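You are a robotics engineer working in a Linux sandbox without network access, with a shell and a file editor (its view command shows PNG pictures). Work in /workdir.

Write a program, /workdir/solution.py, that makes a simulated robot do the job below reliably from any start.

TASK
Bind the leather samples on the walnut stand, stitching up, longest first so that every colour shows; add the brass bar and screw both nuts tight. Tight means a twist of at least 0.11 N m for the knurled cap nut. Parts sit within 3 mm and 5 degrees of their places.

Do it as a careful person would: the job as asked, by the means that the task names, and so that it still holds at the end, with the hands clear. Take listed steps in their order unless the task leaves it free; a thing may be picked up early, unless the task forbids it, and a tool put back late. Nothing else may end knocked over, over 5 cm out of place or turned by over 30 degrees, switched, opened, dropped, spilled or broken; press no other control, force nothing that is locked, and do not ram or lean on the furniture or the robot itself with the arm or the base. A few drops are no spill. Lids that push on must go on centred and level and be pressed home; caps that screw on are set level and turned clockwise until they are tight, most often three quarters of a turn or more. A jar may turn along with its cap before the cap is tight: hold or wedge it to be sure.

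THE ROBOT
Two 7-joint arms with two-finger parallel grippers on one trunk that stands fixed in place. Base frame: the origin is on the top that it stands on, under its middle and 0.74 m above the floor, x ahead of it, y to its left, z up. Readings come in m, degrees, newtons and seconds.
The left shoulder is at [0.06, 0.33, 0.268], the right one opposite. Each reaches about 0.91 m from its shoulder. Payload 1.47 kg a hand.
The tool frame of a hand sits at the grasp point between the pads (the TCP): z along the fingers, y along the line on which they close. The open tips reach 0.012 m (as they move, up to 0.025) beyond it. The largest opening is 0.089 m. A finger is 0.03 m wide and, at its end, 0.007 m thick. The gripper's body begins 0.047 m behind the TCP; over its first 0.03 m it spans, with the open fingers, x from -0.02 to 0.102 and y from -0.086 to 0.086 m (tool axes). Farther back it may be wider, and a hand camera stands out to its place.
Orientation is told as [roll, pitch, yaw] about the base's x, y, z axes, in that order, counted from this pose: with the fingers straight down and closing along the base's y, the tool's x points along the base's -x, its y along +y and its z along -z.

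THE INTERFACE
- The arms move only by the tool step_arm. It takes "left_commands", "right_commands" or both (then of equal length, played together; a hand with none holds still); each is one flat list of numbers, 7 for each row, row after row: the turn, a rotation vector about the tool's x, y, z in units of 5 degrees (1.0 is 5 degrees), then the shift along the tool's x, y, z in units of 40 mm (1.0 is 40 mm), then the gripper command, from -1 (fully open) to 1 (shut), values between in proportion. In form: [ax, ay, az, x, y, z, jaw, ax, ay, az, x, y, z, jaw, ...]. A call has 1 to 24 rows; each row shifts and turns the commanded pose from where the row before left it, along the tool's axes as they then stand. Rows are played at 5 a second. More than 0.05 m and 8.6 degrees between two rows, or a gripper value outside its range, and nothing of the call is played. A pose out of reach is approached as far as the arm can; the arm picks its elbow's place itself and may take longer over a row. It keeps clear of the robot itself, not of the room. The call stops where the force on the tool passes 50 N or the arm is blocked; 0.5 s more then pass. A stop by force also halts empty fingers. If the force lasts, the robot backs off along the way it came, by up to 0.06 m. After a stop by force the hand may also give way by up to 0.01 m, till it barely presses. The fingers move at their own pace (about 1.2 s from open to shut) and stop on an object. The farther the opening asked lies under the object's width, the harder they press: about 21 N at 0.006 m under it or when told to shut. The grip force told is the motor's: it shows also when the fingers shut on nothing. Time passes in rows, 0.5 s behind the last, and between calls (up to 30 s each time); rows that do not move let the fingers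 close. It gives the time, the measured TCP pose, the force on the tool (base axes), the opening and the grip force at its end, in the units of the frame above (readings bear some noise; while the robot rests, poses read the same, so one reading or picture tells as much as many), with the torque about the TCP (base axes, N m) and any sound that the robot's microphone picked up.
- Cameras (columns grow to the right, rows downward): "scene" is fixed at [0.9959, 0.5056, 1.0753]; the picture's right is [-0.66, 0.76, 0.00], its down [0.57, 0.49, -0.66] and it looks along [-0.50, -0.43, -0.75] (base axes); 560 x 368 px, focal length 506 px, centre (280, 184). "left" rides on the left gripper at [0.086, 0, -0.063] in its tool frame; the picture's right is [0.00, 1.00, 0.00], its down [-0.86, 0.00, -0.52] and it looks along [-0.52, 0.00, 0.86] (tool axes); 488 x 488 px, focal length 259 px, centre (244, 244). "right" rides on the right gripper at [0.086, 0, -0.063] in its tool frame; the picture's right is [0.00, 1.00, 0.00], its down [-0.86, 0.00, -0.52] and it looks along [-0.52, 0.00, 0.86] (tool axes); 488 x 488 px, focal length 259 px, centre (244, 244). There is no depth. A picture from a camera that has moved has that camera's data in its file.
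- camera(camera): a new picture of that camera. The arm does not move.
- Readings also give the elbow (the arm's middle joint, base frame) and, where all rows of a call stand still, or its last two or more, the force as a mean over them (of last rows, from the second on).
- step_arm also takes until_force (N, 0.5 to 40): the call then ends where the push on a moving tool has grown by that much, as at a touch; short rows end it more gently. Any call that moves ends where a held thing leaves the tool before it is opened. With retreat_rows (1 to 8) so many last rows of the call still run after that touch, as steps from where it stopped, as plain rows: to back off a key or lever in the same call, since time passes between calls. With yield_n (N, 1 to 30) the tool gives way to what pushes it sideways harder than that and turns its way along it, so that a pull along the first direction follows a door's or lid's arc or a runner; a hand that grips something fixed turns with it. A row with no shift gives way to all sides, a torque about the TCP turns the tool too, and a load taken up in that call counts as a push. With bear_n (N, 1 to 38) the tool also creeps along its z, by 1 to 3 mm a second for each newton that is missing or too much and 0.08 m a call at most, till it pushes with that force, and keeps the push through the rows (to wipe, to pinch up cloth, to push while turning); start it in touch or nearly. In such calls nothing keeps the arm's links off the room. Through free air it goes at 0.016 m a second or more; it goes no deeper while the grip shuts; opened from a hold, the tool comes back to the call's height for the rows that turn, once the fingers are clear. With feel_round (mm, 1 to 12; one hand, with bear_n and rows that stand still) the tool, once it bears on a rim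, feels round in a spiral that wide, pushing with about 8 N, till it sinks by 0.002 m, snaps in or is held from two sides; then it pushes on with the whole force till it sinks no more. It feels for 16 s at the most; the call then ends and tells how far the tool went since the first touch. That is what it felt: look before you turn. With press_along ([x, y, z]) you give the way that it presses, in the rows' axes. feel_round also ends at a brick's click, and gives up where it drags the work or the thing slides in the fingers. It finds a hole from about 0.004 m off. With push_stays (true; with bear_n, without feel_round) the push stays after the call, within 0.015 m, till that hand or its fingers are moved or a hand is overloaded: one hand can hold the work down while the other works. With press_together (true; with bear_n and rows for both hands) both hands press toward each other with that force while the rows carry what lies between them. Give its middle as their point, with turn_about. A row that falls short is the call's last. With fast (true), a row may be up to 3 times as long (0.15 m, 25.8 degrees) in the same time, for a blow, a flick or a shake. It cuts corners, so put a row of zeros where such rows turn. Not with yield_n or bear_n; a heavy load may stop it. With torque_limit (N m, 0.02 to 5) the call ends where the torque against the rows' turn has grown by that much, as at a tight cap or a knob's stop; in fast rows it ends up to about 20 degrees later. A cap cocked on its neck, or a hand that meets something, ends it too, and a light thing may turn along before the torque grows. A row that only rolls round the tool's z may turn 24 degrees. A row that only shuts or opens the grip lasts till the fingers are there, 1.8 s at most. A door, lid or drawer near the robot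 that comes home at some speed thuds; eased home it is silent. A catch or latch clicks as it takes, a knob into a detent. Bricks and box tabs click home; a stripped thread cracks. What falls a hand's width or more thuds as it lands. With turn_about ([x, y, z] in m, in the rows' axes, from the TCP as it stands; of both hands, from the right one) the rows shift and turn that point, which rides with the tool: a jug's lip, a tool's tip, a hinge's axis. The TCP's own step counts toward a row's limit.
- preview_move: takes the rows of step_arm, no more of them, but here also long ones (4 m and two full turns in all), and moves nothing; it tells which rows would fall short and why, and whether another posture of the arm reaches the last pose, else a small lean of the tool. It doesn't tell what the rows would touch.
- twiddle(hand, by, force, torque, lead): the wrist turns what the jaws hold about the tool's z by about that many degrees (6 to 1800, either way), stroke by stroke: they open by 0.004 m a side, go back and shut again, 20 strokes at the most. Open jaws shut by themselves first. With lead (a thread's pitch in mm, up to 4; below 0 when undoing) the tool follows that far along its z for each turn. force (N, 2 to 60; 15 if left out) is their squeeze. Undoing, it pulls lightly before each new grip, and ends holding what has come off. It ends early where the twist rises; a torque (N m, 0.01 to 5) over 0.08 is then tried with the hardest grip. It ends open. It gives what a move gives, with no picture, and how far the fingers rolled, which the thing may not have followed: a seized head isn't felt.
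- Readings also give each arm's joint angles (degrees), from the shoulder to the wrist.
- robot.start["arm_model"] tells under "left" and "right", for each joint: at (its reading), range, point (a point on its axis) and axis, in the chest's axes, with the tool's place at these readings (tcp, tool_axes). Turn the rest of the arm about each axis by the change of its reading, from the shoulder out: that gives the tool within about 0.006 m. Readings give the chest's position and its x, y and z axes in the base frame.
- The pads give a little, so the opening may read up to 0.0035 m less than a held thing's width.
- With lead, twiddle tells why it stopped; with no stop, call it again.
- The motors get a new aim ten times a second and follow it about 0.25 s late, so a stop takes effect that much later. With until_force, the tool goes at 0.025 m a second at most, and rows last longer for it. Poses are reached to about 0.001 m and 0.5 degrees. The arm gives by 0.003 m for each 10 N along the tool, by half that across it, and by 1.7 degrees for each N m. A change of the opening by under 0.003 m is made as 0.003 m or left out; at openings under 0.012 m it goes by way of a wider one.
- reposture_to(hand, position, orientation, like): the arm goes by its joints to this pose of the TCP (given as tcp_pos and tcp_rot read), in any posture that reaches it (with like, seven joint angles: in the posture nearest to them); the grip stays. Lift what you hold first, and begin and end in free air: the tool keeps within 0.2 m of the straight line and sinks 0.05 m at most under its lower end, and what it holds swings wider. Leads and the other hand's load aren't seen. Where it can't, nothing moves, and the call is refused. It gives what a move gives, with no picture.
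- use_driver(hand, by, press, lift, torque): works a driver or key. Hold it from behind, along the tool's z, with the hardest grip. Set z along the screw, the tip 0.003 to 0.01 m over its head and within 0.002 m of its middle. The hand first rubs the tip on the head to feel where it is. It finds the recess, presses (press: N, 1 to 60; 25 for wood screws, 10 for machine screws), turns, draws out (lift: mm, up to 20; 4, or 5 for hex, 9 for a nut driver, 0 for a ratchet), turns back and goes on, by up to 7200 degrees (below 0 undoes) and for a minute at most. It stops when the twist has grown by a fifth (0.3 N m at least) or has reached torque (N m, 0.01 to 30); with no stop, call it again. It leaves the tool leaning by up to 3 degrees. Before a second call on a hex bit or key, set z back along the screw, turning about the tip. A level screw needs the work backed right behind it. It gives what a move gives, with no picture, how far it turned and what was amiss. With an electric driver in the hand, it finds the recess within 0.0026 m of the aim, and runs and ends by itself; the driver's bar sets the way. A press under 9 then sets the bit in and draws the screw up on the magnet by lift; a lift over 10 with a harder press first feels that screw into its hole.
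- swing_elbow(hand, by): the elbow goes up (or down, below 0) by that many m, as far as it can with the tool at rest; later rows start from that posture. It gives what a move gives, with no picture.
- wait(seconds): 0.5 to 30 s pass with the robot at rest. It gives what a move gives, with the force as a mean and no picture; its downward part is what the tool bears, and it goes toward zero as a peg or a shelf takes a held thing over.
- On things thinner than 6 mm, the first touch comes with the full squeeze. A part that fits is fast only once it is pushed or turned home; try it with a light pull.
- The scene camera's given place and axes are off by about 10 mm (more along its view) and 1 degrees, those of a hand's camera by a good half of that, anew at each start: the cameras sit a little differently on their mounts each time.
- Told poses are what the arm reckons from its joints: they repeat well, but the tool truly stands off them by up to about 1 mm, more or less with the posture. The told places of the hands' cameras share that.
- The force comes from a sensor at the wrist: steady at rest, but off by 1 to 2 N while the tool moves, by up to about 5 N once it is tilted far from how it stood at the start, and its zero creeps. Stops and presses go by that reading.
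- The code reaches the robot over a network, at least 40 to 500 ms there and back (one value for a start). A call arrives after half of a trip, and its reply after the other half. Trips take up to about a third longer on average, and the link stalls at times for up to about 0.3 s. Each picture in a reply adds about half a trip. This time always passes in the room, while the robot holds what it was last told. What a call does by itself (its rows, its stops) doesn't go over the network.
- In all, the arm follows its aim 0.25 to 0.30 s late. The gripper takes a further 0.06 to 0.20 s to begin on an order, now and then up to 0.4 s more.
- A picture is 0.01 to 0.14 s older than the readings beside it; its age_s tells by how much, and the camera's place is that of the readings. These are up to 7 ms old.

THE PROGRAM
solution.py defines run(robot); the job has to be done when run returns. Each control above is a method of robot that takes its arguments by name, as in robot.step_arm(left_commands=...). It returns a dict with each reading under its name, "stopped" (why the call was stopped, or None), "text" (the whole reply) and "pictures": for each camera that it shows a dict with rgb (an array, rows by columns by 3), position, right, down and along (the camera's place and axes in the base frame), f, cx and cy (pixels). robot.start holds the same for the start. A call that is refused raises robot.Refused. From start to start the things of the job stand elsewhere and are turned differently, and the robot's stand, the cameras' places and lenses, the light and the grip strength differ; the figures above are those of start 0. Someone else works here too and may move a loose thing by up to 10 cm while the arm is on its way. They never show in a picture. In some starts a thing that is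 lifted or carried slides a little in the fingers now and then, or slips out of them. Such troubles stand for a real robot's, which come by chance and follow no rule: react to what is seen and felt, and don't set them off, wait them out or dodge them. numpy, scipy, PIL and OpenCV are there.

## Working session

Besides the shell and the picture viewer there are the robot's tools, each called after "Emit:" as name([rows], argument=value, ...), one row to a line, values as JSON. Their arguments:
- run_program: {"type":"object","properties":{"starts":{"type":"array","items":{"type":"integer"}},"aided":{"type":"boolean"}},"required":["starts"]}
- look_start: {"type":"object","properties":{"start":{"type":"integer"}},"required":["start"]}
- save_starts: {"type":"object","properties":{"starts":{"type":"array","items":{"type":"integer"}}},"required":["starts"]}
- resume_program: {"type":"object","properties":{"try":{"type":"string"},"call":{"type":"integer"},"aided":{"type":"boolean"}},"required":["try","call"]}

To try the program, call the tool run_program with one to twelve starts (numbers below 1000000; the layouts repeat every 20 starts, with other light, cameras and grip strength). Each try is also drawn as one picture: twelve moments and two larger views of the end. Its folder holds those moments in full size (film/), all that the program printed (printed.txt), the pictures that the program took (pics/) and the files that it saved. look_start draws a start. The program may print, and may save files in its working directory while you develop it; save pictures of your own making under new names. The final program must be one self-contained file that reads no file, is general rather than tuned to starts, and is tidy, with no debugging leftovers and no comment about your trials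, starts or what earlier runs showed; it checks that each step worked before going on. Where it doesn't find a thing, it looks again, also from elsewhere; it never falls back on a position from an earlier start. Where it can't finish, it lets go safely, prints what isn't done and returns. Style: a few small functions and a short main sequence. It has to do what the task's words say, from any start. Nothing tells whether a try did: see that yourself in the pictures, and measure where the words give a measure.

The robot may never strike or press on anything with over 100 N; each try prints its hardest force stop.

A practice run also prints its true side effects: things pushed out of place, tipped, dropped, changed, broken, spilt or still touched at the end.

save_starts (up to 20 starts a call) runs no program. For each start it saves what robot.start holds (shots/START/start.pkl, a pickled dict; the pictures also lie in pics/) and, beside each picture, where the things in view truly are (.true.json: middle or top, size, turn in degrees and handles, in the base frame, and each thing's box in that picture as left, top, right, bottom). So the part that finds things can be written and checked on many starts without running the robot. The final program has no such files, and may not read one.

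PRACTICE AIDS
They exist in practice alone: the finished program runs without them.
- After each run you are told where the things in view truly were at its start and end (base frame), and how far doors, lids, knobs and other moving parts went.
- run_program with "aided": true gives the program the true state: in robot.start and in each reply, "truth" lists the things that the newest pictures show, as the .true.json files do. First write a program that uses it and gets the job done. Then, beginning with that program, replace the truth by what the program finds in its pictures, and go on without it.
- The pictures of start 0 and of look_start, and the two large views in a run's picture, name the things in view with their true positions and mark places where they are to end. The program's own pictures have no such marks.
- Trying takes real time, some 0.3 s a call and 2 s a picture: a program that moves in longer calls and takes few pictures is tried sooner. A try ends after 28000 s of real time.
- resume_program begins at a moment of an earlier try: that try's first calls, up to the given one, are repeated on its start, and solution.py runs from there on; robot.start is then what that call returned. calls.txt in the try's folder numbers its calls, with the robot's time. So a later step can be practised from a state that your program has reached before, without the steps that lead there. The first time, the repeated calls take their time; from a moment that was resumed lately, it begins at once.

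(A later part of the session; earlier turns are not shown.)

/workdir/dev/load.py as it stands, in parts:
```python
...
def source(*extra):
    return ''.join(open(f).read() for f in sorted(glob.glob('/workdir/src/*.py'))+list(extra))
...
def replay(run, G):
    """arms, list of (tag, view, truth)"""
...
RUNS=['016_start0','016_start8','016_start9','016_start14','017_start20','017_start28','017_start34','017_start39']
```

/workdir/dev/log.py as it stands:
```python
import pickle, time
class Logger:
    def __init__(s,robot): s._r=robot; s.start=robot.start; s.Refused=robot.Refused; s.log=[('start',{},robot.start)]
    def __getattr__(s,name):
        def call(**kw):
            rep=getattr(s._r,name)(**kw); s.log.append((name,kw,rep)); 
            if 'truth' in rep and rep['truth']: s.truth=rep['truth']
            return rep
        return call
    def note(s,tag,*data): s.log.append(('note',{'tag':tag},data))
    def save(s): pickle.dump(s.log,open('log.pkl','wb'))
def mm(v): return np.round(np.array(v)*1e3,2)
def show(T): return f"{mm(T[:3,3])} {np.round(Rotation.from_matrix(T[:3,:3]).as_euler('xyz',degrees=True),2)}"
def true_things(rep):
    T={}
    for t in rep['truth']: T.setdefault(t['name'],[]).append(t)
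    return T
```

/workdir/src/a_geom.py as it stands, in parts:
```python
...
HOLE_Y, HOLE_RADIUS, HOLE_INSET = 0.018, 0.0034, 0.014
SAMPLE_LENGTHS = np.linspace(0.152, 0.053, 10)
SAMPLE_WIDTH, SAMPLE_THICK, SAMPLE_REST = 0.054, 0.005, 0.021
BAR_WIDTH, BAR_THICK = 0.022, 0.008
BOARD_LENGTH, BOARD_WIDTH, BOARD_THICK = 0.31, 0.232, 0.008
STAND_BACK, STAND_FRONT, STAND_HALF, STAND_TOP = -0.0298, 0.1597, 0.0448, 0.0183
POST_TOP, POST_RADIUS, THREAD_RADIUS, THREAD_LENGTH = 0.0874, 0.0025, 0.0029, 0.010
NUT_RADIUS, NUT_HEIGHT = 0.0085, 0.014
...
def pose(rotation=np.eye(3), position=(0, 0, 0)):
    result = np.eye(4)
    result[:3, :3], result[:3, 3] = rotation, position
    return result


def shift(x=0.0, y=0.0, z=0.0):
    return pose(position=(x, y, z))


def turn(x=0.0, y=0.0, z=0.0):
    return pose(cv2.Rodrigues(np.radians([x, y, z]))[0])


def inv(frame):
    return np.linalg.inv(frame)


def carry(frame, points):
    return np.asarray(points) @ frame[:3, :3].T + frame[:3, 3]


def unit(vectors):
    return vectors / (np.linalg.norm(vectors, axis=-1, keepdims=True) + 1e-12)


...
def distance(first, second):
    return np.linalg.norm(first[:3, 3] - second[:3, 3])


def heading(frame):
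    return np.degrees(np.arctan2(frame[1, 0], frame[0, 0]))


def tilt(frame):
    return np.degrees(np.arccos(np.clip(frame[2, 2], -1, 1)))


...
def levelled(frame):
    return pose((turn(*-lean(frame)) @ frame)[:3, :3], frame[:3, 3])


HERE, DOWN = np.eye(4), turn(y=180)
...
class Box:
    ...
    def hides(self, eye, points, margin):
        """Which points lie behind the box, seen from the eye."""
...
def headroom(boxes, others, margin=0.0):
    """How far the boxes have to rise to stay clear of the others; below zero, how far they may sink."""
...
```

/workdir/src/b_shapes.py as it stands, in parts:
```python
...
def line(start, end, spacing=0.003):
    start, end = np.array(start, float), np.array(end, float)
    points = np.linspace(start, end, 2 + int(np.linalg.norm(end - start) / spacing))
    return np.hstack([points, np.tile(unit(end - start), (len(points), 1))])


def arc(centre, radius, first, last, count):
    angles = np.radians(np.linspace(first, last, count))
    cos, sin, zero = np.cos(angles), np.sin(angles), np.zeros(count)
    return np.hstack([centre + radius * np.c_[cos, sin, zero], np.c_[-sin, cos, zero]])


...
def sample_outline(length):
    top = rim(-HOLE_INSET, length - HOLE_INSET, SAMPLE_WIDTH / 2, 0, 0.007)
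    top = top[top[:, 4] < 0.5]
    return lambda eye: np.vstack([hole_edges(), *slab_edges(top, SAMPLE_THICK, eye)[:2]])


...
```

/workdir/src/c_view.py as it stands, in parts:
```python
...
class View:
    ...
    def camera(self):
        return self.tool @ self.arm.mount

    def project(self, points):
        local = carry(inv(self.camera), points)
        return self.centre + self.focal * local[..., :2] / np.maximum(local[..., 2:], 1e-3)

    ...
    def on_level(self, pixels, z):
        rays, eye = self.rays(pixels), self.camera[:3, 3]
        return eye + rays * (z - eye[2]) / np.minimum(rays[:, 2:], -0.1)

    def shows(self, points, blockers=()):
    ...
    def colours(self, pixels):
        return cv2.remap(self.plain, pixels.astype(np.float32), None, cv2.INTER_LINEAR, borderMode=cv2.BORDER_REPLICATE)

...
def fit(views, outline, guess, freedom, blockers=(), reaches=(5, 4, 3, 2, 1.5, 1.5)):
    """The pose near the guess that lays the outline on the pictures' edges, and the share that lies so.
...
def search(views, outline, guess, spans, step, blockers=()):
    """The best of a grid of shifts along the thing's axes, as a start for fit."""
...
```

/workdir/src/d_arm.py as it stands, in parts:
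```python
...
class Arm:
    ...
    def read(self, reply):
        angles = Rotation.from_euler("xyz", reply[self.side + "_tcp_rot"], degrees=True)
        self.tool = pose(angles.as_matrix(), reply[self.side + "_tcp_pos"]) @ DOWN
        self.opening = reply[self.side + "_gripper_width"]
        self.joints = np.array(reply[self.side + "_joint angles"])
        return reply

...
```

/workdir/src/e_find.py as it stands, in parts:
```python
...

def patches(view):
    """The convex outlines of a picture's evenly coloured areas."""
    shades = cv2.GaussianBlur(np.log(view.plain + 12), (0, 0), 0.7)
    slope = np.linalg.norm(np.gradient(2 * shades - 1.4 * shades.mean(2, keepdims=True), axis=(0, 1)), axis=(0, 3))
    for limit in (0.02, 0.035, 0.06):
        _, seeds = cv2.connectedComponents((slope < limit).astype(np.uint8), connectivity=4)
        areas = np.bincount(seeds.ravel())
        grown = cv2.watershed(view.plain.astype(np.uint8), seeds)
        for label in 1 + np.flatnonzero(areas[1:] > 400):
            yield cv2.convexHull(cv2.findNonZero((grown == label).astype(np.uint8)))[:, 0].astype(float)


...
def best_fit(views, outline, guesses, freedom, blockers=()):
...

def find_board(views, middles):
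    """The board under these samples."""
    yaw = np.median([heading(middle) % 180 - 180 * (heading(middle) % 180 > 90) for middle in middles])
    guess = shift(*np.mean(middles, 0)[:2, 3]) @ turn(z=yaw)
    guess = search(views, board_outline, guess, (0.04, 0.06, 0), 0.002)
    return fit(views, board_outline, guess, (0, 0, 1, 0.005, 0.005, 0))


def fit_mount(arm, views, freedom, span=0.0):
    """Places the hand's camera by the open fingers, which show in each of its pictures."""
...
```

View /workdir/m.png

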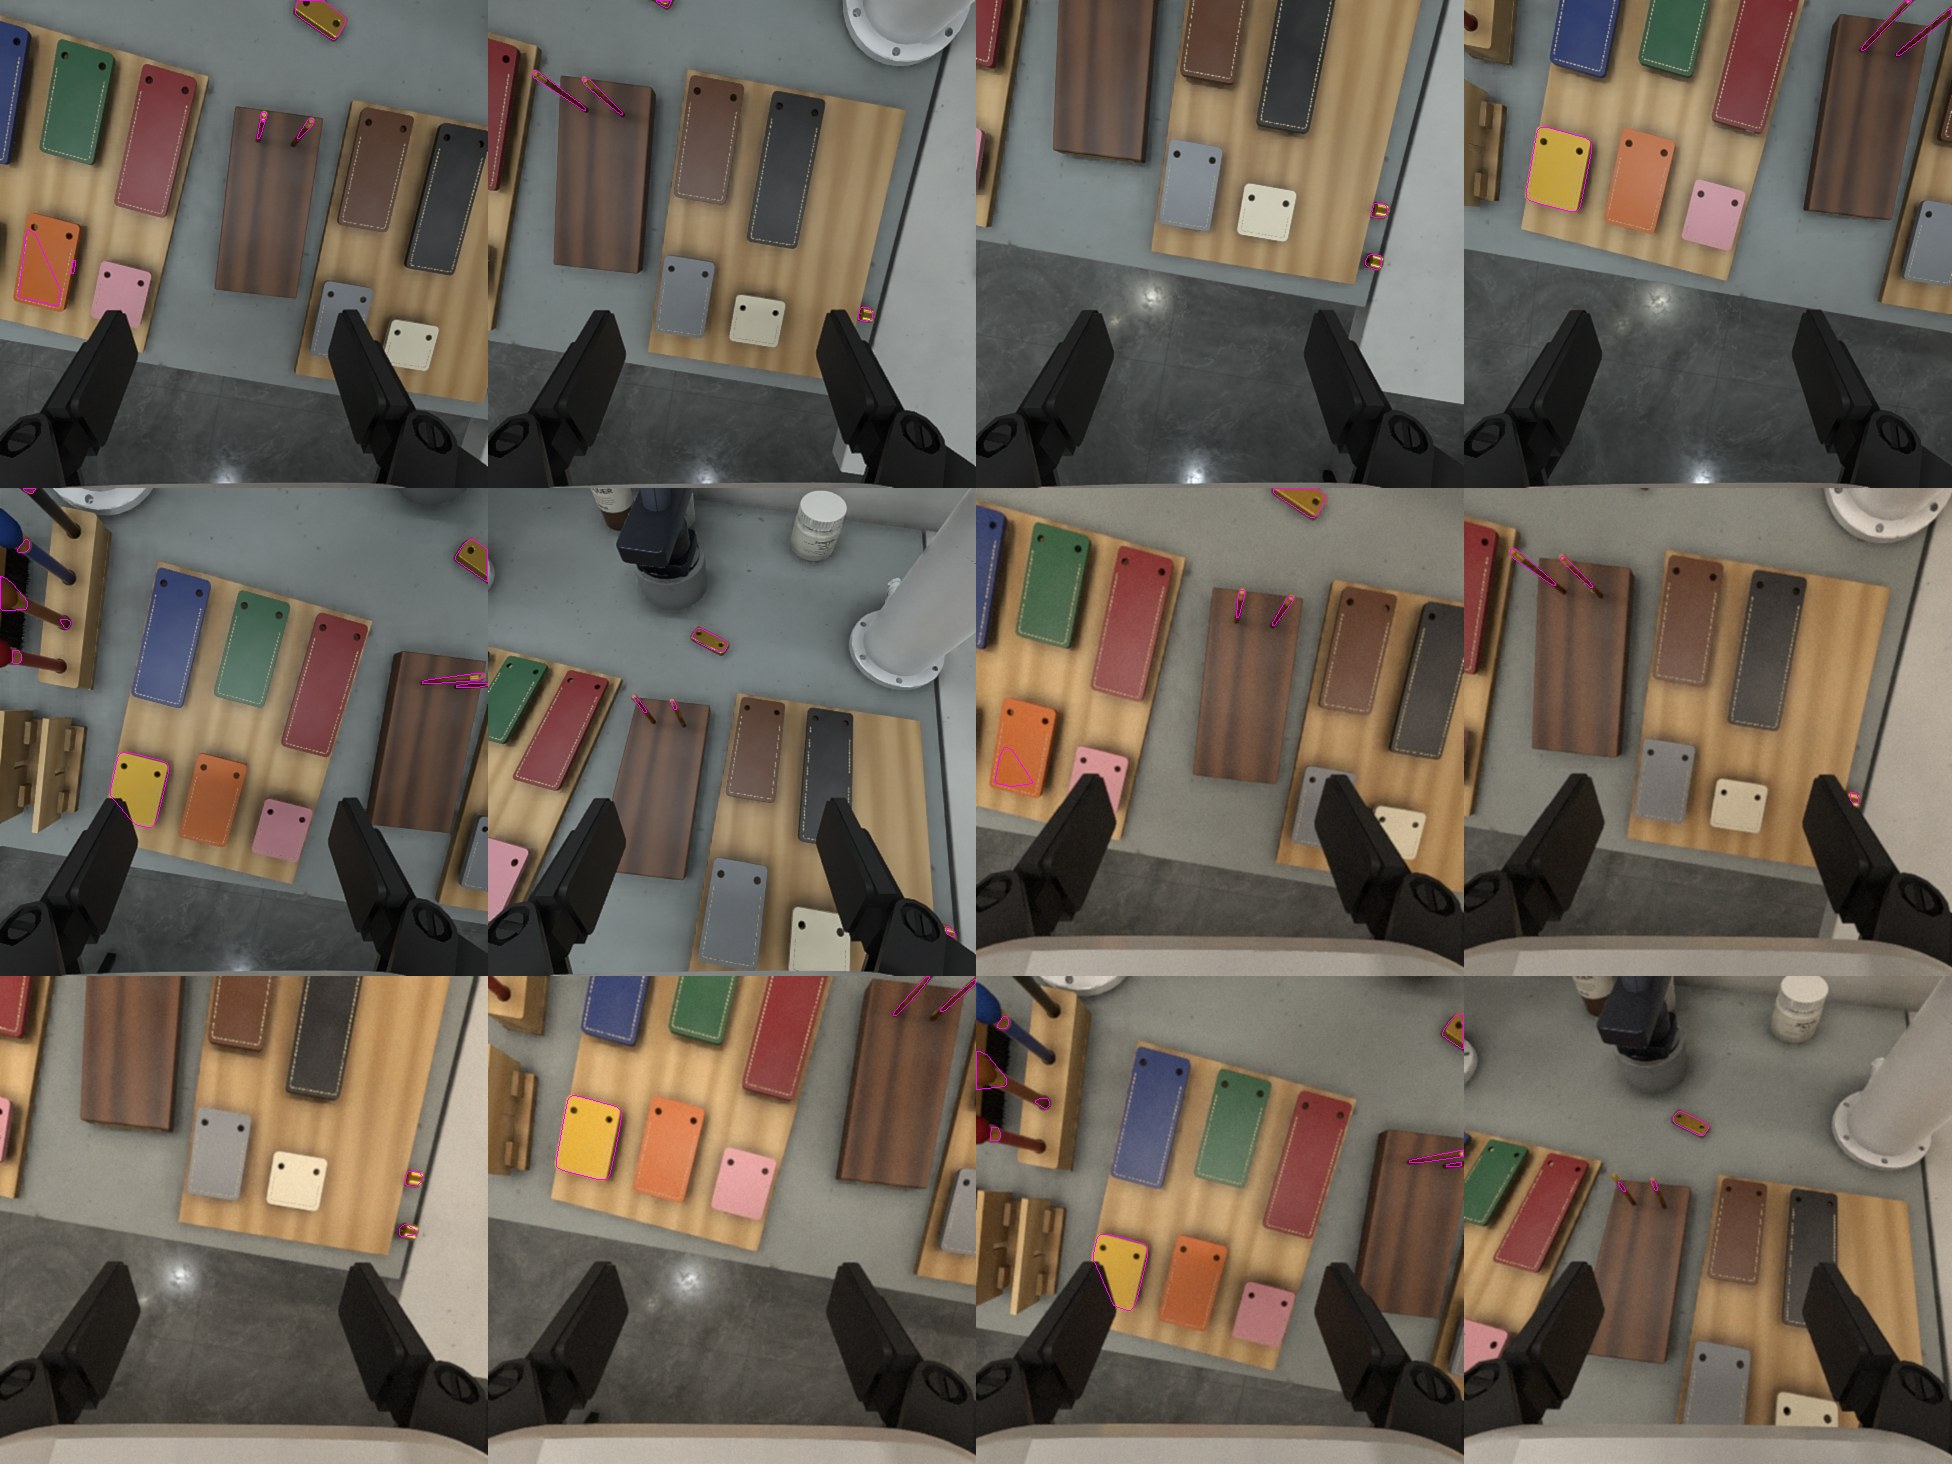

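```bash
cd /workdir && cat > src/f_brass.py <<'E'
# ---------------------------------------------------------------- finding brass

COMPASS = arc((0, 0, 0), 1, 0, 352.5, 48)[:, :2]
NUT_POINTS = np.vstack([arc((0, 0, z - NUT_HEIGHT / 2), radius, 0, 345, 24)[:, :3] for radius, z in
                        ((NUT_RADIUS, 0), (NUT_RADIUS, 0.01), (0.0073, 0.0119), (0.0033, 0.0134), (0, NUT_HEIGHT))])
NUT_TURNS = np.array([turn(z=yaw) @ turn(y=tip) for tip in range(0, 181, 15) for yaw in range(0, 360, 10) if tip % 180 or not yaw])


def brass_blobs(view):
    """The convex outlines of a picture's brass-coloured areas."""
    red, green, blue = view.image.transpose(2, 0, 1) + 4
    mask = (blue / np.percentile(blue / green, 85) < 0.56 * green) & (red > 0.95 * green) & (red < 2 * green)
    mask = cv2.morphologyEx(mask.astype(np.uint8), cv2.MORPH_OPEN, np.ones((3, 3)))
    contours, _ = cv2.findContours(mask, cv2.RETR_EXTERNAL, cv2.CHAIN_APPROX_NONE)
    return [cv2.convexHull(contour)[:, 0].astype(float) for contour in contours if len(contour) > 20]


def box_round(view, blob, z):
    """An upright box round the thing that shows as this blob and has its middle at this height."""
    middle, size, angle = cv2.minAreaRect(view.on_level(blob, z)[:, :2].astype(np.float32))
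    (width, length), angle = sorted(size), angle + 90 * (size[0] < size[1])
    return Box(shift(*middle, z) @ turn(z=angle), (-length / 2, length / 2), (-width / 2, width / 2), (-0.009, 0.009))


def boxes_near(view, point, within):
    """The boxes round the blobs that lie near the point, the nearest first."""
    boxes = [box_round(view, blob, point[2]) for blob in brass_blobs(view)]
    boxes = [box for box in boxes if distance(box.frame, shift(*point)) < within and box.half[1] > 0.003]
    return sorted(boxes, key=lambda box: distance(box.frame, shift(*point)))


def brass_spots(views, ground, known):
    """Boxes round whatever is of brass, lies on the ground and is not one of the known things."""
    found, spots = [], []
    for view in views:
        eye = view.camera[:3, 3]
        for blob in brass_blobs(view):
            ray = view.on_level(np.tile((blob.min(0) + blob.max(0)) / 2, (101, 1)), np.linspace(0.1, 0, 101)[:, None])
            landed = np.any([box.hides(eye, ray, 0) | box.hides(eye, ray - (0, 0, 0.007), 0) for box in ground], 0)
            point = ray[landed.argmax()]
            if landed.any() and not any(box.hides(eye, point, 0.003) for box in known):
                cut_off = abs(blob - view.centre).max() > view.centre[0] - 2
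                found.append((cut_off - unit(eye - point)[2], box_round(view, blob, point[2])))
    for _, box in sorted(found, key=lambda item: item[0]):
        if box.half[1] > 0.004 and box.half[0] < 0.04 and not any(headroom([box], [spot]) > 0 for spot in spots):
            spots.append(box)
    return spots


def nut_silhouettes(view, middle, turns):
    """For each turn of a nut near the middle: how well it matches the picture, and at which pixel."""
    shades = np.log(view.image + 6)
    shades = np.dstack([shades[..., 1] - shades[..., 2], shades[..., :2].mean(2)])
    centre = view.project(middle)
    reach = ((view.project(middle + NUT_POINTS @ turns[:, :3, :3].transpose(0, 2, 1)) - centre) @ COMPASS.T).max(1)
    radii = reach[:, None] / np.maximum(COMPASS @ COMPASS.T, 1e-6)
    normals, edge = COMPASS[radii.argmin(2)][:, None], (radii.min(2)[..., None] * COMPASS)[:, None]
    best = np.tile(np.r_[centre, 0], (len(turns), 1))
    for shifts, sizes in ((range(-4, 5), [0]), ((-0.4, 0, 0.4), (-0.5, 0, 0.7))):
        tries = best[:, None] + list(itertools.product(shifts, shifts, sizes))
        pixels = [edge + tries[:, :, None, :2] + (tries[:, :, None, 2:] + side) * normals for side in (-1, 1)]
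        inner, outer = (cv2.remap(shades, side.reshape(len(turns), -1, 2).astype(np.float32), None, cv2.INTER_LINEAR) for side in pixels)
        yellower, brighter = np.moveaxis((inner - outer).reshape(len(turns), -1, len(COMPASS), 2), 3, 0)
        yellower = np.maximum(yellower, 0)
        scores = np.sqrt(yellower * (abs(brighter) + yellower)).clip(0, 0.9).mean(2)
        best = tries[np.arange(len(turns)), scores.argmax(1)]
    return scores.max(1), best[:, :2]


def bore_darkness(view, frame, offset):
    """How much darker it is inside the bore's mouth than round it, where that faces the camera."""
    if unit(view.camera[:3, 3] - frame[:3, 3]) @ frame[:3, 2] > -0.35:
        return 0.12
    inner, outer = (view.colours(view.project(carry(frame, arc((0, 0, -NUT_HEIGHT / 2), radius, 0, 345, 24)[:, :3]))[None] + offset)
                    for radius in (0.0022, 0.0045))
    return np.clip(np.median(np.log((outer[..., :2].sum(2) + 12) / (inner[..., :2].sum(2) + 12))), 0, 0.3)


def fit_nut(views, point, turns=NUT_TURNS):
    """The pose of the nut whose middle is near the point, and how clearly it shows."""
    scores, rays = 0.01 * np.isin(np.round(turns[:, 2, 2], 2), (-1, 0, 1)), []
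    for view in views:
        for box in boxes_near(view, point, 0.02)[:1]:
            middle = box.frame[:3, 3]
            matches, pixels = nut_silhouettes(view, middle, turns)
            bores = [bore_darkness(view, shift(*middle) @ turned, pixel - view.project(middle)) for turned, pixel in zip(turns, pixels)]
            scores = scores + (matches + 0.3 * (np.array(bores) - 0.12)) / len(views)
            rays.append((view.camera[:3, 3], unit(view.rays(pixels))))
    best = scores.argmax()
    weights = [1e-6 * np.eye(3) + np.diag((0, 0, 0.01))] + [np.eye(3) - np.outer(ray[best], ray[best]) for _, ray in rays]
    places = [point] + [eye for eye, _ in rays]
    middle = np.linalg.solve(sum(weights), sum(weight @ place for weight, place in zip(weights, places)))
    return shift(*middle) @ turns[best] @ shift(z=-NUT_HEIGHT / 2), scores[best]


def fit_bar(views, point):
    tips = [(0, 0), (0, 15), (0, -15), (15, 0), (-15, 0), (30, 0), (-30, 0), (0, 30), (0, -30), (0, 90), (0, -90)]
    guesses = [box.frame @ turn(z=90) @ turn(x=roll) @ turn(y=pitch) @ shift(z=BAR_THICK / 2)
               for view in views for box in boxes_near(view, point, 0.025)[:1] for roll, pitch in tips]
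    guesses = [search(views, bar_outline, guess, (0.003, 0.003, 0.003), 0.0015) for guess in guesses]
    return best_fit(views, bar_outline, guesses, (10, 10, 10, 0.005, 0.005, 0.005))
E
python3 - <<'E'
p='/workdir/src/e_find.py'; s=open(p).read()
s=s.rstrip('\n')+'\n\n\n'; open(p,'w').write(s)
E
cat > /tmp/q4.py <<'E'
import sys,time; sys.path.insert(0,'/workdir/dev')
from load import *
exec(source('/workdir/dev/log.py'))
cal=pickle.load(open('/workdir/dev/cal.pkl','rb')); ims=[]
for run in RUNS:
    arms,V=replay(run,globals()); C=cal[run]
    for s in arms: arms[s].mount=C[s]
    stand=C['stand']; stand=stand if isinstance(stand,np.ndarray) else stand[0]
    ground=[Box(HERE,(-0.04,0.52),(-0.29,0.41),(-0.01,0))]+[Box(b if isinstance(b,np.ndarray) else b[0],(-.155,.155),(-.116,.116),(0,.008)) for b in C['boards']]+[Box(stand,(STAND_BACK,STAND_FRONT),(-STAND_HALF,STAND_HALF),(0,STAND_TOP))]
    known=[Box(f if isinstance(f,np.ndarray) else f[0],(-.014,L-.014),(-.027,.027),(-.005,0)) for f,L in zip(C['samples'],SAMPLE_LENGTHS)]+[Box(stand,(-.003,.003),(-.021,.021),(0,POST_TOP)),Box(stand,(STAND_FRONT,STAND_FRONT+.001),(-.03,.03),(0.004,0.014))]
    t0=time.time(); spots=brass_spots([v for t,v,_ in V if t=='survey'],ground,known)
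    print(run,round(time.time()-t0,1),[(mm(b.frame[:3,3]).round().tolist(),mm(2*b.half[:2]).round().tolist()) for b in spots])
    T={}
    for t,v,tr in V:
        if t!='brass': continue
        for x in tr:
            if ('cap nut' in x['name'] or 'brass b' in x['name']) and np.linalg.norm(v.project(np.array(x['centre']))-(244,192))<25: T.setdefault(tuple(x['centre']),(x,[]))[1].append(v)
    for x,views in T.values():
        c=np.array(x['centre']); sp=min(spots,key=lambda b:np.linalg.norm(b.frame[:3,3]-c)).frame[:3,3]
        t0=time.time(); fn,qn=fit_nut(views[:2],sp); t1=time.time(); fb,qb=fit_bar(views[:2],sp); t2=time.time()
        if 'nut' in x['name']: print('   nut',x['tilt'],len(views),'spot',mm(sp-c).round(),'err',mm(carry(fn,(0,0,.007))-c).round(1),'tilt',round(tilt(fn)),round(np.degrees(np.arctan2(fn[1,2],fn[0,2]))),f'q {qn:.2f} as bar {qb:.2f}  {t1-t0:.1f}s')
        else: print('   bar',x['tilt'],x['yaw']%180,len(views),'spot',mm(sp-c).round(),'err',mm(carry(fb,(0,0,-.004))-c).round(1),'tilt',round(tilt(fb)),round(heading(fb)+90)%180,f'q {qb:.2f} as nut {qn:.2f} {t2-t1:.1f}s')
E
python3 /tmp/q4.py
```

```text
016_start0 0.0 [([389.0, 367.0, 6.0], [18.0, 15.0]), ([445.0, 375.0, 6.0], [19.0, 16.0]), ([95.0, 74.0, 6.0], [53.0, 22.0])]
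   nut 88 2 spot [ 0. -0. -3.] err [-0.3  0.2  2.6] tilt 75 80 q 0.47 as bar 0.44  0.3s
   nut 88 2 spot [-0.  0. -3.] err [-0.2 -0.4  0.6] tilt 90 90 q 0.46 as bar 0.59  0.2s
016_start8 0.0 [([443.0, 339.0, 14.0], [21.0, 16.0]), ([92.0, 163.0, 6.0], [53.0, 23.0]), ([176.0, 393.0, 6.0], [25.0, 15.0])]
   nut 180 1 spot [-1.  1. -1.] err [-0.  -0.4 -1. ] tilt 165 -10 q 0.53 as bar 0.23  0.1s
   nut 0 2 spot [-0. -1. -1.] err [-0.6 -0.4  0.9] tilt 0 0 q 0.43 as bar 0.49  0.2s
016_start9 0.0 [([480.0, 201.0, 6.0], [15.0, 14.0]), ([471.0, 245.0, 6.0], [16.0, 14.0]), ([176.0, 361.0, 14.0], [56.0, 20.0])]
   bar 29 168.0 2 spot [ 2. -2.  3.] err [ 0.6  0.3 -0.1] tilt 29 165 q 0.81 as nut 0.16 0.3s
   nut 0 2 spot [ 1.  1. -1.] err [ 0.5 -0.1  1.4] tilt 0 0 q 0.47 as bar 0.17  0.2s
   nut 0 2 spot [ 0.  1. -1.] err [-0.1 -0.1  1.4] tilt 0 0 q 0.47 as bar 0.17  0.2s
016_start14 0.0 [([469.0, 245.0, 6.0], [15.0, 14.0]), ([218.0, 382.0, 6.0], [52.0, 25.0]), ([13.0, 257.0, 6.0], [24.0, 14.0])]
   nut 0 2 spot [-1.  0. -1.] err [-0.8  0.7  2.4] tilt 0 0 q 0.50 as bar 0.21  0.2s
   bar 11 33.0 2 spot [-2.  2. -2.] err [0.2 0.8 1.2] tilt 11 34 q 0.79 as nut 0.16 0.3s
017_start20 0.0 [([389.0, 371.0, 6.0], [17.0, 16.0]), ([444.0, 377.0, 6.0], [19.0, 13.0]), ([97.0, 76.0, 6.0], [52.0, 22.0])]
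   bar 0 69.0 3 spot [2. 1. 2.] err [ 0.  -0.4 -0.2] tilt 3 69 q 0.86 as nut 0.24 0.3s
   nut 88 3 spot [-1.  2. -3.] err [ 0.7 -0.2  1. ] tilt 90 80 q 0.56 as bar 0.47  0.2s
   nut 88 3 spot [ 0.  4. -3.] err [ 0.3  0.1 -2. ] tilt 90 90 q 0.40 as bar 0.50  0.2s
017_start28 0.0 [([442.0, 340.0, 14.0], [22.0, 16.0]), ([91.0, 164.0, 6.0], [54.0, 24.0]), ([176.0, 394.0, 6.0], [27.0, 16.0])]
   bar 0 49.0 2 spot [ 1. -0.  2.] err [0.1 0.3 0.8] tilt 5 49 q 0.78 as nut 0.20 0.2s
   nut 180 1 spot [-1.  2. -1.] err [-0.8  0.6 -1. ] tilt 165 180 q 0.55 as bar 0.31  0.1s
   nut 0 3 spot [-1. -0. -1.] err [-0.2  0.6  1.8] tilt 0 0 q 0.52 as bar 0.24  0.2s
017_start34 0.0 [([470.0, 247.0, 6.0], [15.0, 14.0]), ([218.0, 385.0, 6.0], [53.0, 26.0]), ([13.0, 260.0, 6.0], [25.0, 16.0])]
   bar 11 33.0 2 spot [-2.  5. -2.] err [0.2 0.8 0.2] tilt 12 34 q 0.73 as nut 0.24 0.3s
   nut 0 3 spot [-0.  2. -1.] err [0.4 0.5 1.7] tilt 0 0 q 0.48 as bar 0.23  0.2s
   nut 0 1 spot [-4.  4. -1.] err [ 1.1  0.6 -1. ] tilt 90 -30 q 0.48 as bar 0.27  0.1s
017_start39 0.0 [([460.0, 255.0, 6.0], [18.0, 15.0]), ([456.0, 334.0, 6.0], [54.0, 26.0]), ([53.0, 87.0, 6.0], [23.0, 14.0])]
   bar 15 1.0 3 spot [-0.  3. -5.] err [-1.1 -0.2 -0.8] tilt 15 1 q 0.81 as nut 0.18 0.3s
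   nut 0 2 spot [-1.  0. -1.] err [-0.8 -0.5  0.5] tilt 0 0 q 0.56 as bar 0.29  0.2s
   nut 33 3 spot [-1.  2. -5.] err [-0.2  0.4  0.5] tilt 30 -10 q 0.53 as bar 0.44  0.3s
```

```bash
cd /workdir && python3 - <<'E'
p='/workdir/src/e_find.py'; s=open(p).read()
a=s.index("def patches"); b=s.index("def find_board")
new='''@functools.lru_cache(16)
def patches(view):
    """The corners of a picture's evenly coloured areas that have four of them."""
    shades = cv2.GaussianBlur(np.log(view.plain + 12), (0, 0), 0.7)
    slope = np.linalg.norm(np.gradient(2 * shades - 1.4 * shades.mean(2, keepdims=True), axis=(0, 1)), axis=(0, 3))
    found = []
    for limit in (0.02, 0.035, 0.06):
        _, seeds = cv2.connectedComponents((slope < limit).astype(np.uint8), connectivity=4)
        grown = cv2.watershed(view.plain.astype(np.uint8), seeds.copy())
        for label in 1 + np.flatnonzero(np.bincount(seeds.ravel())[1:] > 400):
            hull = cv2.convexHull(cv2.findNonZero((grown == label).astype(np.uint8))).astype(np.float32)
            corners = cv2.approxPolyN(hull, 4).reshape(4, 2) if len(hull) > 4 else None
            if corners is not None and cv2.contourArea(hull) > 0.9 * cv2.contourArea(corners):
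                found.append(corners.astype(float))
    return found


def rectangles(views, length, width):
    """The poses, with z up, in which a rectangle of this size would show as one of the patches."""
    model = np.array([(1, 1, 0), (1, -1, 0), (-1, -1, 0), (-1, 1, 0)]) * (length / 2, width / 2, 0)
    for view in views:
        for corners, first in itertools.product(patches(view), (0, 1)):
            seen = (np.roll(corners, first, 0) - view.centre) / view.focal
            _, turns, places, errors = cv2.solvePnPGeneric(model, seen, np.eye(3), None, flags=cv2.SOLVEPNP_IPPE)
            for turned, place, error in zip(turns, places, errors):
                middle = view.camera @ pose(cv2.Rodrigues(turned)[0], place.ravel())
                if error * view.focal < 2 and tilt(middle) < 45 and -0.01 < middle[2, 3] < POST_TOP:
                    yield from (middle, middle @ turn(z=180))


def best_fit(views, outline, guesses, freedom, blockers=()):
    tried, best = [], (None, 0.0)
    for guess in guesses:
        if all(distance(guess, other) > 0.004 or abs(guess - other).max() > 0.07 for other in tried):
            tried.append(guess)
            best = max(best, fit(views, outline, guess, freedom, blockers), key=lambda result: result[1])
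    return best


def find_stand(views):
    guesses = [shift(*middle[:2, 3]) @ turn(z=heading(middle)) @ shift(-(STAND_FRONT + STAND_BACK) / 2)
               for middle in rectangles(views, STAND_FRONT - STAND_BACK, 2 * STAND_HALF)]
    return best_fit(views, stand_outline, guesses, (0, 0, 3, 0.005, 0.005, 0.003))


def find_sample(views, length, taken):
    guesses = [middle @ shift(HOLE_INSET - length / 2) for middle in rectangles(views, length, SAMPLE_WIDTH)
               if all(distance(middle, box.frame) > 0.02 for box in taken)]
    return best_fit(views, sample_outline(length), guesses, (5, 5, 3, 0.005, 0.005, 0.005))


def stitching(view, frame, length):
    """How strongly the dashes of a seam show along the free end and along the two sides."""
    end, side, strengths = length - HOLE_INSET - SEAM_INSET, SAMPLE_WIDTH / 2 - SEAM_INSET, []
    for first, last in (((end, -0.019, 0), (end, 0.019, 0)), ((0.013, side, 0), (end, side, 0)), ((0.013, -side, 0), (end, -side, 0))):
        seam = line(first, last, 0.0004)
        points = carry(frame, seam[:, :3] + np.cross(seam[:, 3:], (0, 0, 1)) * np.linspace(-0.0015, 0.0015, 7)[:, None, None])
        shades = np.log(cv2.remap(view.image, view.project(points).astype(np.float32), None, cv2.INTER_LINEAR) + 15)
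        weights = np.hanning(len(seam)) * view.shows(points[3])
        wave = weights * np.exp(2j * np.pi * np.linalg.norm(seam[:, :3] - first, axis=1) / STITCH_PITCH)
        swing = np.linalg.norm(abs((wave - weights * wave.sum() / (weights.sum() + 1e-9)) @ shades), axis=1)
        strengths.append(2 * swing.max() / max(weights.sum(), 0.4 * len(seam)))
    return np.array(strengths)


'''
old=s[a:b]
open('/tmp/old_find.py','w').write(old)
s=s[:a]+new+s[b:]
open(p,'w').write(s)
p='/workdir/src/a_geom.py'; s=open(p).read()
s=s.replace("BAR_WIDTH, BAR_THICK","SEAM_INSET, STITCH_PITCH = 0.004, 0.00365\nBAR_WIDTH, BAR_THICK",1)
open(p,'w').write(s)
p='/workdir/src/f_brass.py'; s=open(p).read()
s=s.replace("for box in boxes_near(view, point, 0.025)[:1] for roll, pitch in tips]","for box in boxes_near(view, point, 0.025) if box.half[0] > 0.018 for roll, pitch in tips]")
open(p,'w').write(s)
E
cat > /tmp/q5.py <<'E'
import sys,time; sys.path.insert(0,'/workdir/dev')
from load import *
exec(source('/workdir/dev/log.py'))
cal=pickle.load(open('/workdir/dev/cal.pkl','rb')); ims=[]
for run in RUNS:
    arms,V=replay(run,globals()); C=cal[run]; views=[v for t,v,_ in V if t=='survey']
    fit_mount(arms['left'],views,(.6,.6,.6),0.018)
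    t0=time.time(); st,q=find_stand(views); stand=C['stand']; stand=stand if isinstance(stand,np.ndarray) else stand[0]
    print(run,'stand',show(inv(stand)@st),round(q,2),round(time.time()-t0,1))
    for s in arms: arms[s].mount=C[s]
    taken=[]; t0=time.time(); out=[]
    for f0,L in zip(C['samples'],SAMPLE_LENGTHS):
        f0=f0 if isinstance(f0,np.ndarray) else f0[0]
        f,q=find_sample(views,L,taken)
        if f is None: out.append('NONE'); continue
        taken.append(Box(f,(-.014,L-.014),(-.027,.027),(-.005,0)))
        out.append(f"{distance(f,f0)*1e3:.1f}/{tilt(f):.1f}/{q:.2f}/{max(stitching(v,f,L).max() for v in views):.2f}")
    print('   ',' '.join(out),round(time.time()-t0,1))
E
python3 /tmp/q5.py
```

```text
016_start0 stand [ 0.18 -0.6   0.34] [ 0.   -0.    0.08] 0.84 0.9
    0.0/0.4/0.85/0.18 220.4/1.4/0.74/0.13 0.4/1.4/0.88/0.18 381.5/6.5/0.78/0.08 169.6/1.4/0.86/0.03 317.2/4.4/0.84/0.03 239.0/11.9/0.72/0.02 0.7/0.1/0.88/0.02 320.0/9.3/0.76/0.02 66.3/58.5/0.65/0.00 17.0
016_start8 stand [ 1.21  0.3  -0.54] [ 0.   -0.    0.07] 0.87 0.8
    0.0/0.1/0.94/0.27 0.2/0.5/0.90/0.16 1.1/0.6/0.91/0.14 0.1/0.3/0.89/0.23 0.2/0.4/0.88/0.15 0.1/0.7/0.91/0.06 0.1/0.6/0.94/0.06 0.1/0.5/0.93/0.02 0.0/0.4/0.94/0.03 0.3/5.3/0.86/0.04 18.9
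016_start9 stand [0.23 0.28 0.02] [-0.    0.    0.29] 0.82 1.1
    0.4/0.7/0.90/0.16 0.2/0.6/0.89/0.12 5.3/2.6/0.88/0.10 0.0/0.2/0.82/0.12 0.2/0.7/0.86/0.11 320.8/2.0/0.87/0.05 399.1/2.0/0.90/0.01 164.4/0.2/0.84/0.02 320.5/12.6/0.67/0.04 437.5/18.5/0.32/0.02 16.7
016_start14 stand [1.32 0.18 1.2 ] [ 0.   -0.   -0.19] 0.69 0.9
    0.5/0.4/0.80/0.13 0.2/1.2/0.72/0.09 0.2/0.9/0.81/0.07 0.2/0.6/0.73/0.08 169.6/0.9/0.74/0.02 323.4/1.5/0.81/0.04 246.4/19.4/0.53/0.02 0.7/0.5/0.61/0.01 324.4/16.9/0.60/0.02 205.6/23.2/0.66/0.09 14.8
017_start20 stand [ 0.    0.63 -0.05] [-0.    0.    0.12] 0.8 0.8
    0.4/0.5/0.87/0.11 0.1/0.4/0.80/0.14 1.1/0.8/0.83/0.06 303.1/1.1/0.75/0.09 170.2/1.1/0.75/0.02 318.1/6.0/0.76/0.01 318.8/13.6/0.54/0.02 0.2/1.1/0.69/0.01 239.2/7.4/0.82/0.01 389.0/57.0/0.65/0.01 15.2
017_start28 stand [ 1.76  0.12 -0.68] [ 0.    0.   -0.01] 0.83 1.0
    0.4/0.6/0.93/0.42 0.0/0.2/0.93/0.22 1.1/0.8/0.93/0.23 0.1/0.1/0.91/0.35 0.0/0.4/0.93/0.23 0.0/0.7/0.94/0.07 0.1/1.2/0.93/0.13 0.0/0.2/0.93/0.05 0.0/0.5/0.95/0.03 0.0/0.3/0.95/0.08 15.3
017_start34 stand [ 0.29 -0.79 -0.19] [ 0.    0.   -0.52] 0.79 0.7
    0.3/1.6/0.70/0.17 168.1/8.7/0.62/0.05 163.5/7.9/0.64/0.13 0.4/0.3/0.67/0.12 169.7/4.7/0.62/0.03 323.3/5.4/0.71/0.04 324.0/15.0/0.47/0.03 0.2/1.0/0.89/0.01 1.0/3.3/0.68/0.02 0.6/2.1/0.67/0.03 16.4
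017_start39 stand [ 1.52  0.49 -0.73] [ 0.   -0.    0.03] 0.82 0.8
    0.2/0.3/0.93/0.24 0.0/0.6/0.91/0.16 403.9/0.3/0.89/0.13 322.2/0.9/0.86/0.13 170.2/0.6/0.89/0.04 306.6/4.5/0.88/0.05 306.7/2.7/0.87/0.05 0.3/0.9/0.93/0.03 0.1/0.4/0.90/0.03 0.0/0.6/0.91/0.04 22.5
```

```bash
cd /workdir && python3 - <<'E'
p='/workdir/src/e_find.py'; s=open(p).read()
a=s.index("def rectangles"); b=s.index("def stitching")
new='''def rectangles(views, length, width):
    """The poses, the most level first, in which a rectangle of this size would show as one of the patches."""
    model, found = np.array([(1, 1, 0), (1, -1, 0), (-1, -1, 0), (-1, 1, 0)]) * (length / 2, width / 2, 0), []
    for view in views:
        for corners, first in itertools.product(patches(view), (0, 1)):
            seen = (np.roll(corners, first, 0) - view.centre) / view.focal
            _, turns, places, errors = cv2.solvePnPGeneric(model, seen, np.eye(3), None, flags=cv2.SOLVEPNP_IPPE)
            for turned, place, error in zip(turns, places, np.ravel(errors) * view.focal):
                middle = view.camera @ pose(cv2.Rodrigues(turned)[0], place.ravel())
                if error < 2 and tilt(middle) < 45 and -0.01 < middle[2, 3] < POST_TOP:
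                    found += [(tilt(middle) + 8 * error, middle @ turn(z=yaw)) for yaw in (0, 180)]
    return [middle for _, middle in sorted(found, key=lambda item: item[0])]


def fits(views, outline, guesses, freedom):
    """The fits that start from the first few guesses that differ."""
    distinct = []
    for guess in guesses:
        if all(distance(guess, other) > 0.006 or abs(guess - other).max() > 0.1 for other in distinct):
            distinct.append(guess)
    return [fit(views, outline, guess, freedom) for guess in distinct[:24]]


def best(results):
    return max(results, key=lambda result: result[1], default=(None, 0.0))


def find_stand(views):
    guesses = [shift(*middle[:2, 3]) @ turn(z=heading(middle)) @ shift(-(STAND_FRONT + STAND_BACK) / 2)
               for middle in rectangles(views, STAND_FRONT - STAND_BACK, 2 * STAND_HALF)]
    return best(fits(views, stand_outline, guesses, (0, 0, 3, 0.005, 0.005, 0.003)))


def has_length(views, frame, length):
    """Whether some patch, laid on the frame's plane, is a sample of this length."""
    wanted = np.array([(-HOLE_INSET, -SAMPLE_WIDTH / 2), (length - HOLE_INSET, SAMPLE_WIDTH / 2)])
    for view in views:
        eye = carry(inv(frame), view.camera[:3, 3])
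        for corners in patches(view):
            rays = view.rays(corners) @ frame[:3, :3]
            points = np.sort((eye - rays * eye[2] / rays[:, 2:])[:, :2], axis=0)
            if abs(points.reshape(2, 2, 2).mean(1) - wanted).max() < 0.004:
                return True
    return False


def find_sample(views, length, taken):
    guesses = [middle @ shift(HOLE_INSET - length / 2) for middle in rectangles(views, length, SAMPLE_WIDTH)
               if all(distance(middle, box.frame) > 0.02 for box in taken)]
    results = fits(views, sample_outline(length), guesses, (5, 5, 3, 0.005, 0.005, 0.005))
    return best(result for result in results if has_length(views, result[0], length))


'''
s=s[:a]+new+s[b:]
open(p,'w').write(s)
p='/workdir/src/f_brass.py'; s=open(p).read()
s=s.replace("return best_fit(views, bar_outline, guesses, (10, 10, 10, 0.005, 0.005, 0.005))","return best(fits(views, bar_outline, guesses, (10, 10, 10, 0.005, 0.005, 0.005)))")
s=s.replace("best = np.tile","chosen = np.tile").replace("tries = best[:, None]","tries = chosen[:, None]").replace("best = tries[","chosen = tries[").replace("scores.max(1), best[:, :2]","scores.max(1), chosen[:, :2]")
s=s.replace("best = scores.argmax()","k = scores.argmax()").replace("ray[best]","ray[k]").replace("turns[best]","turns[k]").replace("scores[best]","scores[k]")
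open(p,'w').write(s)
E
python3 /tmp/q5.py
```

```text
016_start0 stand [ 0.18 -0.6   0.34] [ 0.   -0.    0.08] 0.84 0.7
    0.0/0.5/0.87/0.18 0.2/3.5/0.71/0.20 0.5/1.4/0.81/0.17 0.1/0.4/0.84/0.15 0.3/1.1/0.81/0.18 0.2/1.4/0.85/0.03 0.1/3.0/0.84/0.04 0.7/0.1/0.88/0.02 0.2/1.6/0.86/0.01 0.1/0.8/0.88/0.04 9.3
016_start8 stand [ 1.21  0.3  -0.54] [ 0.   -0.    0.07] 0.87 0.9
    0.0/0.1/0.94/0.27 0.2/0.5/0.89/0.16 1.1/0.6/0.91/0.14 0.1/0.3/0.90/0.23 0.2/0.4/0.88/0.15 0.1/0.7/0.89/0.06 0.1/1.1/0.93/0.06 0.1/0.4/0.89/0.02 0.0/0.4/0.94/0.03 0.1/0.6/0.86/0.04 9.0
016_start9 stand [0.23 0.28 0.01] [-0.   0.   0.3] 0.82 0.8
    0.5/0.7/0.90/0.17 0.2/0.4/0.89/0.12 5.5/2.1/0.83/0.10 0.0/0.2/0.82/0.12 0.2/0.7/0.86/0.11 0.1/0.4/0.86/0.04 0.1/1.0/0.89/0.05 0.1/0.3/0.85/0.01 0.1/0.6/0.85/0.02 0.2/0.5/0.82/0.03 9.1
016_start14 stand [1.34 0.19 1.19] [ 0.  -0.  -0.2] 0.69 0.9
    0.5/0.5/0.85/0.13 0.2/1.2/0.72/0.09 0.2/0.9/0.81/0.07 0.2/0.5/0.72/0.08 0.2/1.3/0.69/0.10 0.3/0.5/0.76/0.02 0.0/0.0/0.78/0.04 0.7/0.5/0.61/0.01 0.2/2.0/0.71/0.01 0.4/1.0/0.70/0.02 9.1
017_start20 stand [ 0.01  0.64 -0.05] [-0.    0.    0.12] 0.79 0.8
    0.9/0.7/0.89/0.11 0.1/0.4/0.80/0.14 1.1/0.8/0.83/0.06 0.1/1.0/0.72/0.07 0.2/0.8/0.81/0.12 0.2/0.4/0.77/0.03 0.3/4.7/0.84/0.01 0.2/1.1/0.69/0.01 239.2/7.4/0.82/0.01 1.3/3.3/0.73/0.01 8.7
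017_start28 stand [ 1.75  0.12 -0.66] [ 0. -0. -0.] 0.83 0.9
    0.2/0.5/0.94/0.40 0.0/0.2/0.91/0.22 1.1/0.8/0.93/0.23 0.1/0.1/0.91/0.35 0.0/0.4/0.93/0.23 0.0/0.5/0.92/0.07 0.0/1.0/0.92/0.13 0.0/0.2/0.93/0.05 0.0/0.6/0.94/0.03 0.0/0.1/0.96/0.08 8.8
017_start34 stand [ 0.29 -0.79 -0.18] [ 0.    0.   -0.52] 0.8 0.7
    4.4/3.0/0.68/0.16 0.8/4.5/0.61/0.12 2.3/1.5/0.71/0.11 0.4/1.3/0.64/0.11 0.1/0.9/0.53/0.11 0.5/1.6/0.65/0.04 0.6/2.4/0.74/0.05 0.2/0.9/0.87/0.01 1.1/6.2/0.69/0.02 0.8/1.6/0.64/0.03 8.8
017_start39 stand [ 1.52  0.49 -0.73] [ 0.   -0.    0.03] 0.82 0.7
    0.3/0.3/0.92/0.24 0.0/0.6/0.91/0.16 0.5/0.8/0.88/0.18 0.1/0.4/0.89/0.16 0.0/0.7/0.90/0.16 0.1/0.4/0.91/0.05 0.0/0.7/0.92/0.05 0.2/0.6/0.93/0.03 0.0/0.8/0.90/0.03 0.1/0.5/0.90/0.04 9.1
```

```bash
cd /workdir && python3 - <<'E'
p='/workdir/src/e_find.py'; s=open(p).read()
a=s.index("def fits"); b=s.index("def best")
s=s[:a]+'''def fit_plate(views, outline, guess):
    """Fits a flat thing that may lie aslant, but takes it as level where the pictures allow that."""
    frame, support = fit(views, outline, guess, (6, 6, 4, 0.005, 0.005, 0.005))
    if tilt(frame) < 8:
        level = fit(views, outline, levelled(frame), (0, 0, 3, 0.005, 0.005, 0.005))
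        return best([level, (frame, support - 0.08)])
    return frame, support


def distinct(guesses):
    """The first few of the guesses that differ."""
    kept = []
    for guess in guesses:
        if all(distance(guess, other) > 0.006 or abs(guess - other).max() > 0.1 for other in kept):
            kept.append(guess)
    return kept[:24]


'''+s[b:]
s=s.replace("return best(fits(views, stand_outline, guesses, (0, 0, 3, 0.005, 0.005, 0.003)))","return best(fit(views, stand_outline, guess, (0, 0, 3, 0.005, 0.005, 0.003)) for guess in distinct(guesses))")
a=s.index("def find_sample"); b=s.index("def stitching")
s=s[:a]+'''def find_sample(views, length, taken):
    """The sample of this length, wherever it lies, leaving aside the frames that are taken."""
    def free(frame):
        return all(distance(frame, other) > 0.015 for other in taken)

    guesses = [middle @ shift(HOLE_INSET - length / 2) for middle in rectangles(views, length, SAMPLE_WIDTH)]
    results = [fit_plate(views, sample_outline(length), guess) for guess in distinct(filter(free, guesses))]
    return best(result for result in results if free(result[0]) and has_length(views, result[0], length))


'''+s[b:]
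open(p,'w').write(s)
p='/workdir/src/f_brass.py'; s=open(p).read()
s=s.replace("return best(fits(views, bar_outline, guesses, (10, 10, 10, 0.005, 0.005, 0.005)))","return best(fit_plate(views, bar_outline, guess) for guess in distinct(guesses))")
s=s.rstrip('\n')+'\n\n\n'
open(p,'w').write(s)
E
sed -i 's/taken.append(Box(f,(-.014,L-.014),(-.027,.027),(-.005,0)))/taken.append(f)/' /tmp/q5.py; python3 /tmp/q5.py; sed -i "s/fb,qb=fit_bar(views\[:2\],sp);/fb,qb=fit_bar(views[:2],sp);/" /tmp/q4.py; python3 /tmp/q4.py | grep bar.*spot
```

```text
016_start0 stand [ 0.18 -0.6   0.34] [ 0.   -0.    0.08] 0.84 0.7
    0.1/0.0/0.81/0.18 0.2/0.0/0.68/0.19 0.1/0.0/0.87/0.19 0.1/0.0/0.83/0.15 0.1/0.0/0.78/0.19 0.1/0.0/0.87/0.03 0.0/0.0/0.87/0.04 0.3/0.0/0.86/0.02 0.0/0.0/0.86/0.01 0.1/0.0/0.89/0.04 11.9
016_start8 stand [ 1.21  0.3  -0.54] [ 0.   -0.    0.07] 0.87 0.8
    0.2/0.0/0.95/0.28 0.2/0.0/0.86/0.15 0.5/0.0/0.93/0.14 0.1/0.0/0.88/0.23 0.2/0.0/0.89/0.14 0.1/0.0/0.89/0.06 0.0/0.0/0.92/0.06 0.1/0.0/0.91/0.02 0.0/0.0/0.95/0.04 0.1/0.0/0.87/0.05 11.7
016_start9 stand [0.23 0.28 0.01] [-0.   0.   0.3] 0.82 0.8
    0.2/0.0/0.89/0.16 0.2/0.0/0.86/0.12 6.6/0.0/0.85/0.10 0.1/0.0/0.81/0.12 0.2/0.0/0.87/0.10 0.0/0.0/0.83/0.05 0.0/0.0/0.86/0.05 0.2/0.0/0.82/0.01 0.0/0.0/0.86/0.02 0.1/0.0/0.86/0.02 12.3
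016_start14 stand [1.34 0.19 1.19] [ 0.  -0.  -0.2] 0.69 0.9
    0.1/0.0/0.81/0.13 0.2/0.0/0.73/0.09 0.3/0.0/0.74/0.07 0.2/0.0/0.73/0.08 0.4/0.0/0.77/0.10 0.0/0.0/0.76/0.02 0.1/0.0/0.81/0.04 0.1/0.0/0.65/0.01 0.2/0.0/0.68/0.01 0.0/0.0/0.75/0.02 11.9
017_start20 stand [ 0.01  0.64 -0.05] [-0.    0.    0.12] 0.79 0.8
    0.3/0.0/0.85/0.11 0.2/0.0/0.82/0.14 0.6/0.0/0.89/0.07 0.0/0.0/0.75/0.07 0.0/0.0/0.78/0.12 0.0/0.0/0.77/0.03 0.1/0.0/0.83/0.01 0.1/0.0/0.78/0.01 0.1/0.0/0.79/0.01 1.0/9.3/0.61/0.01 11.1
017_start28 stand [ 1.75  0.12 -0.66] [ 0. -0. -0.] 0.83 0.9
    0.2/0.0/0.95/0.38 0.0/0.0/0.93/0.22 3.6/0.0/0.92/0.23 0.0/0.0/0.91/0.33 0.1/0.0/0.89/0.23 0.0/0.0/0.91/0.07 0.0/0.0/0.93/0.12 0.0/0.0/0.93/0.05 0.0/0.0/0.95/0.03 0.0/0.0/0.94/0.08 11.1
017_start34 stand [ 0.29 -0.79 -0.18] [ 0.    0.   -0.52] 0.8 0.7
    0.6/0.0/0.73/0.16 2.4/0.0/0.53/0.11 0.7/0.0/0.75/0.12 0.3/0.0/0.67/0.12 0.2/0.0/0.52/0.11 0.6/0.0/0.66/0.04 0.0/0.0/0.76/0.05 0.1/0.0/0.85/0.01 0.1/0.0/0.66/0.03 0.7/0.0/0.62/0.03 11.5
017_start39 stand [ 1.52  0.49 -0.73] [ 0.   -0.    0.03] 0.82 0.7
    0.2/0.0/0.89/0.23 0.0/0.0/0.92/0.17 0.2/0.0/0.88/0.18 0.0/0.0/0.91/0.16 0.1/0.0/0.90/0.16 0.1/0.0/0.93/0.05 0.0/0.0/0.93/0.04 0.0/0.0/0.91/0.03 0.0/0.0/0.90/0.03 0.0/0.0/0.91/0.05 12.4
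   bar 29 168.0 2 spot [ 2. -2.  3.] err [ 0.5  0.3 -0.2] tilt 28 165 q 0.82 as nut 0.16 0.2s
   bar 11 33.0 2 spot [-2.  2. -2.] err [0.2 0.8 1. ] tilt 11 34 q 0.74 as nut 0.16 0.2s
   bar 0 69.0 3 spot [2. 1. 2.] err [-0.2 -0.4 -0.6] tilt 0 69 q 0.88 as nut 0.24 0.3s
   bar 0 49.0 2 spot [ 1. -0.  2.] err [-0.2  0.5  0.3] tilt 0 49 q 0.77 as nut 0.20 0.2s
   bar 11 33.0 2 spot [-2.  5. -2.] err [0.4 0.8 0.4] tilt 14 34 q 0.71 as nut 0.24 0.2s
   bar 15 1.0 3 spot [-0.  3. -5.] err [-1.1 -0.2 -0.8] tilt 15 1 q 0.78 as nut 0.18 0.4s
```

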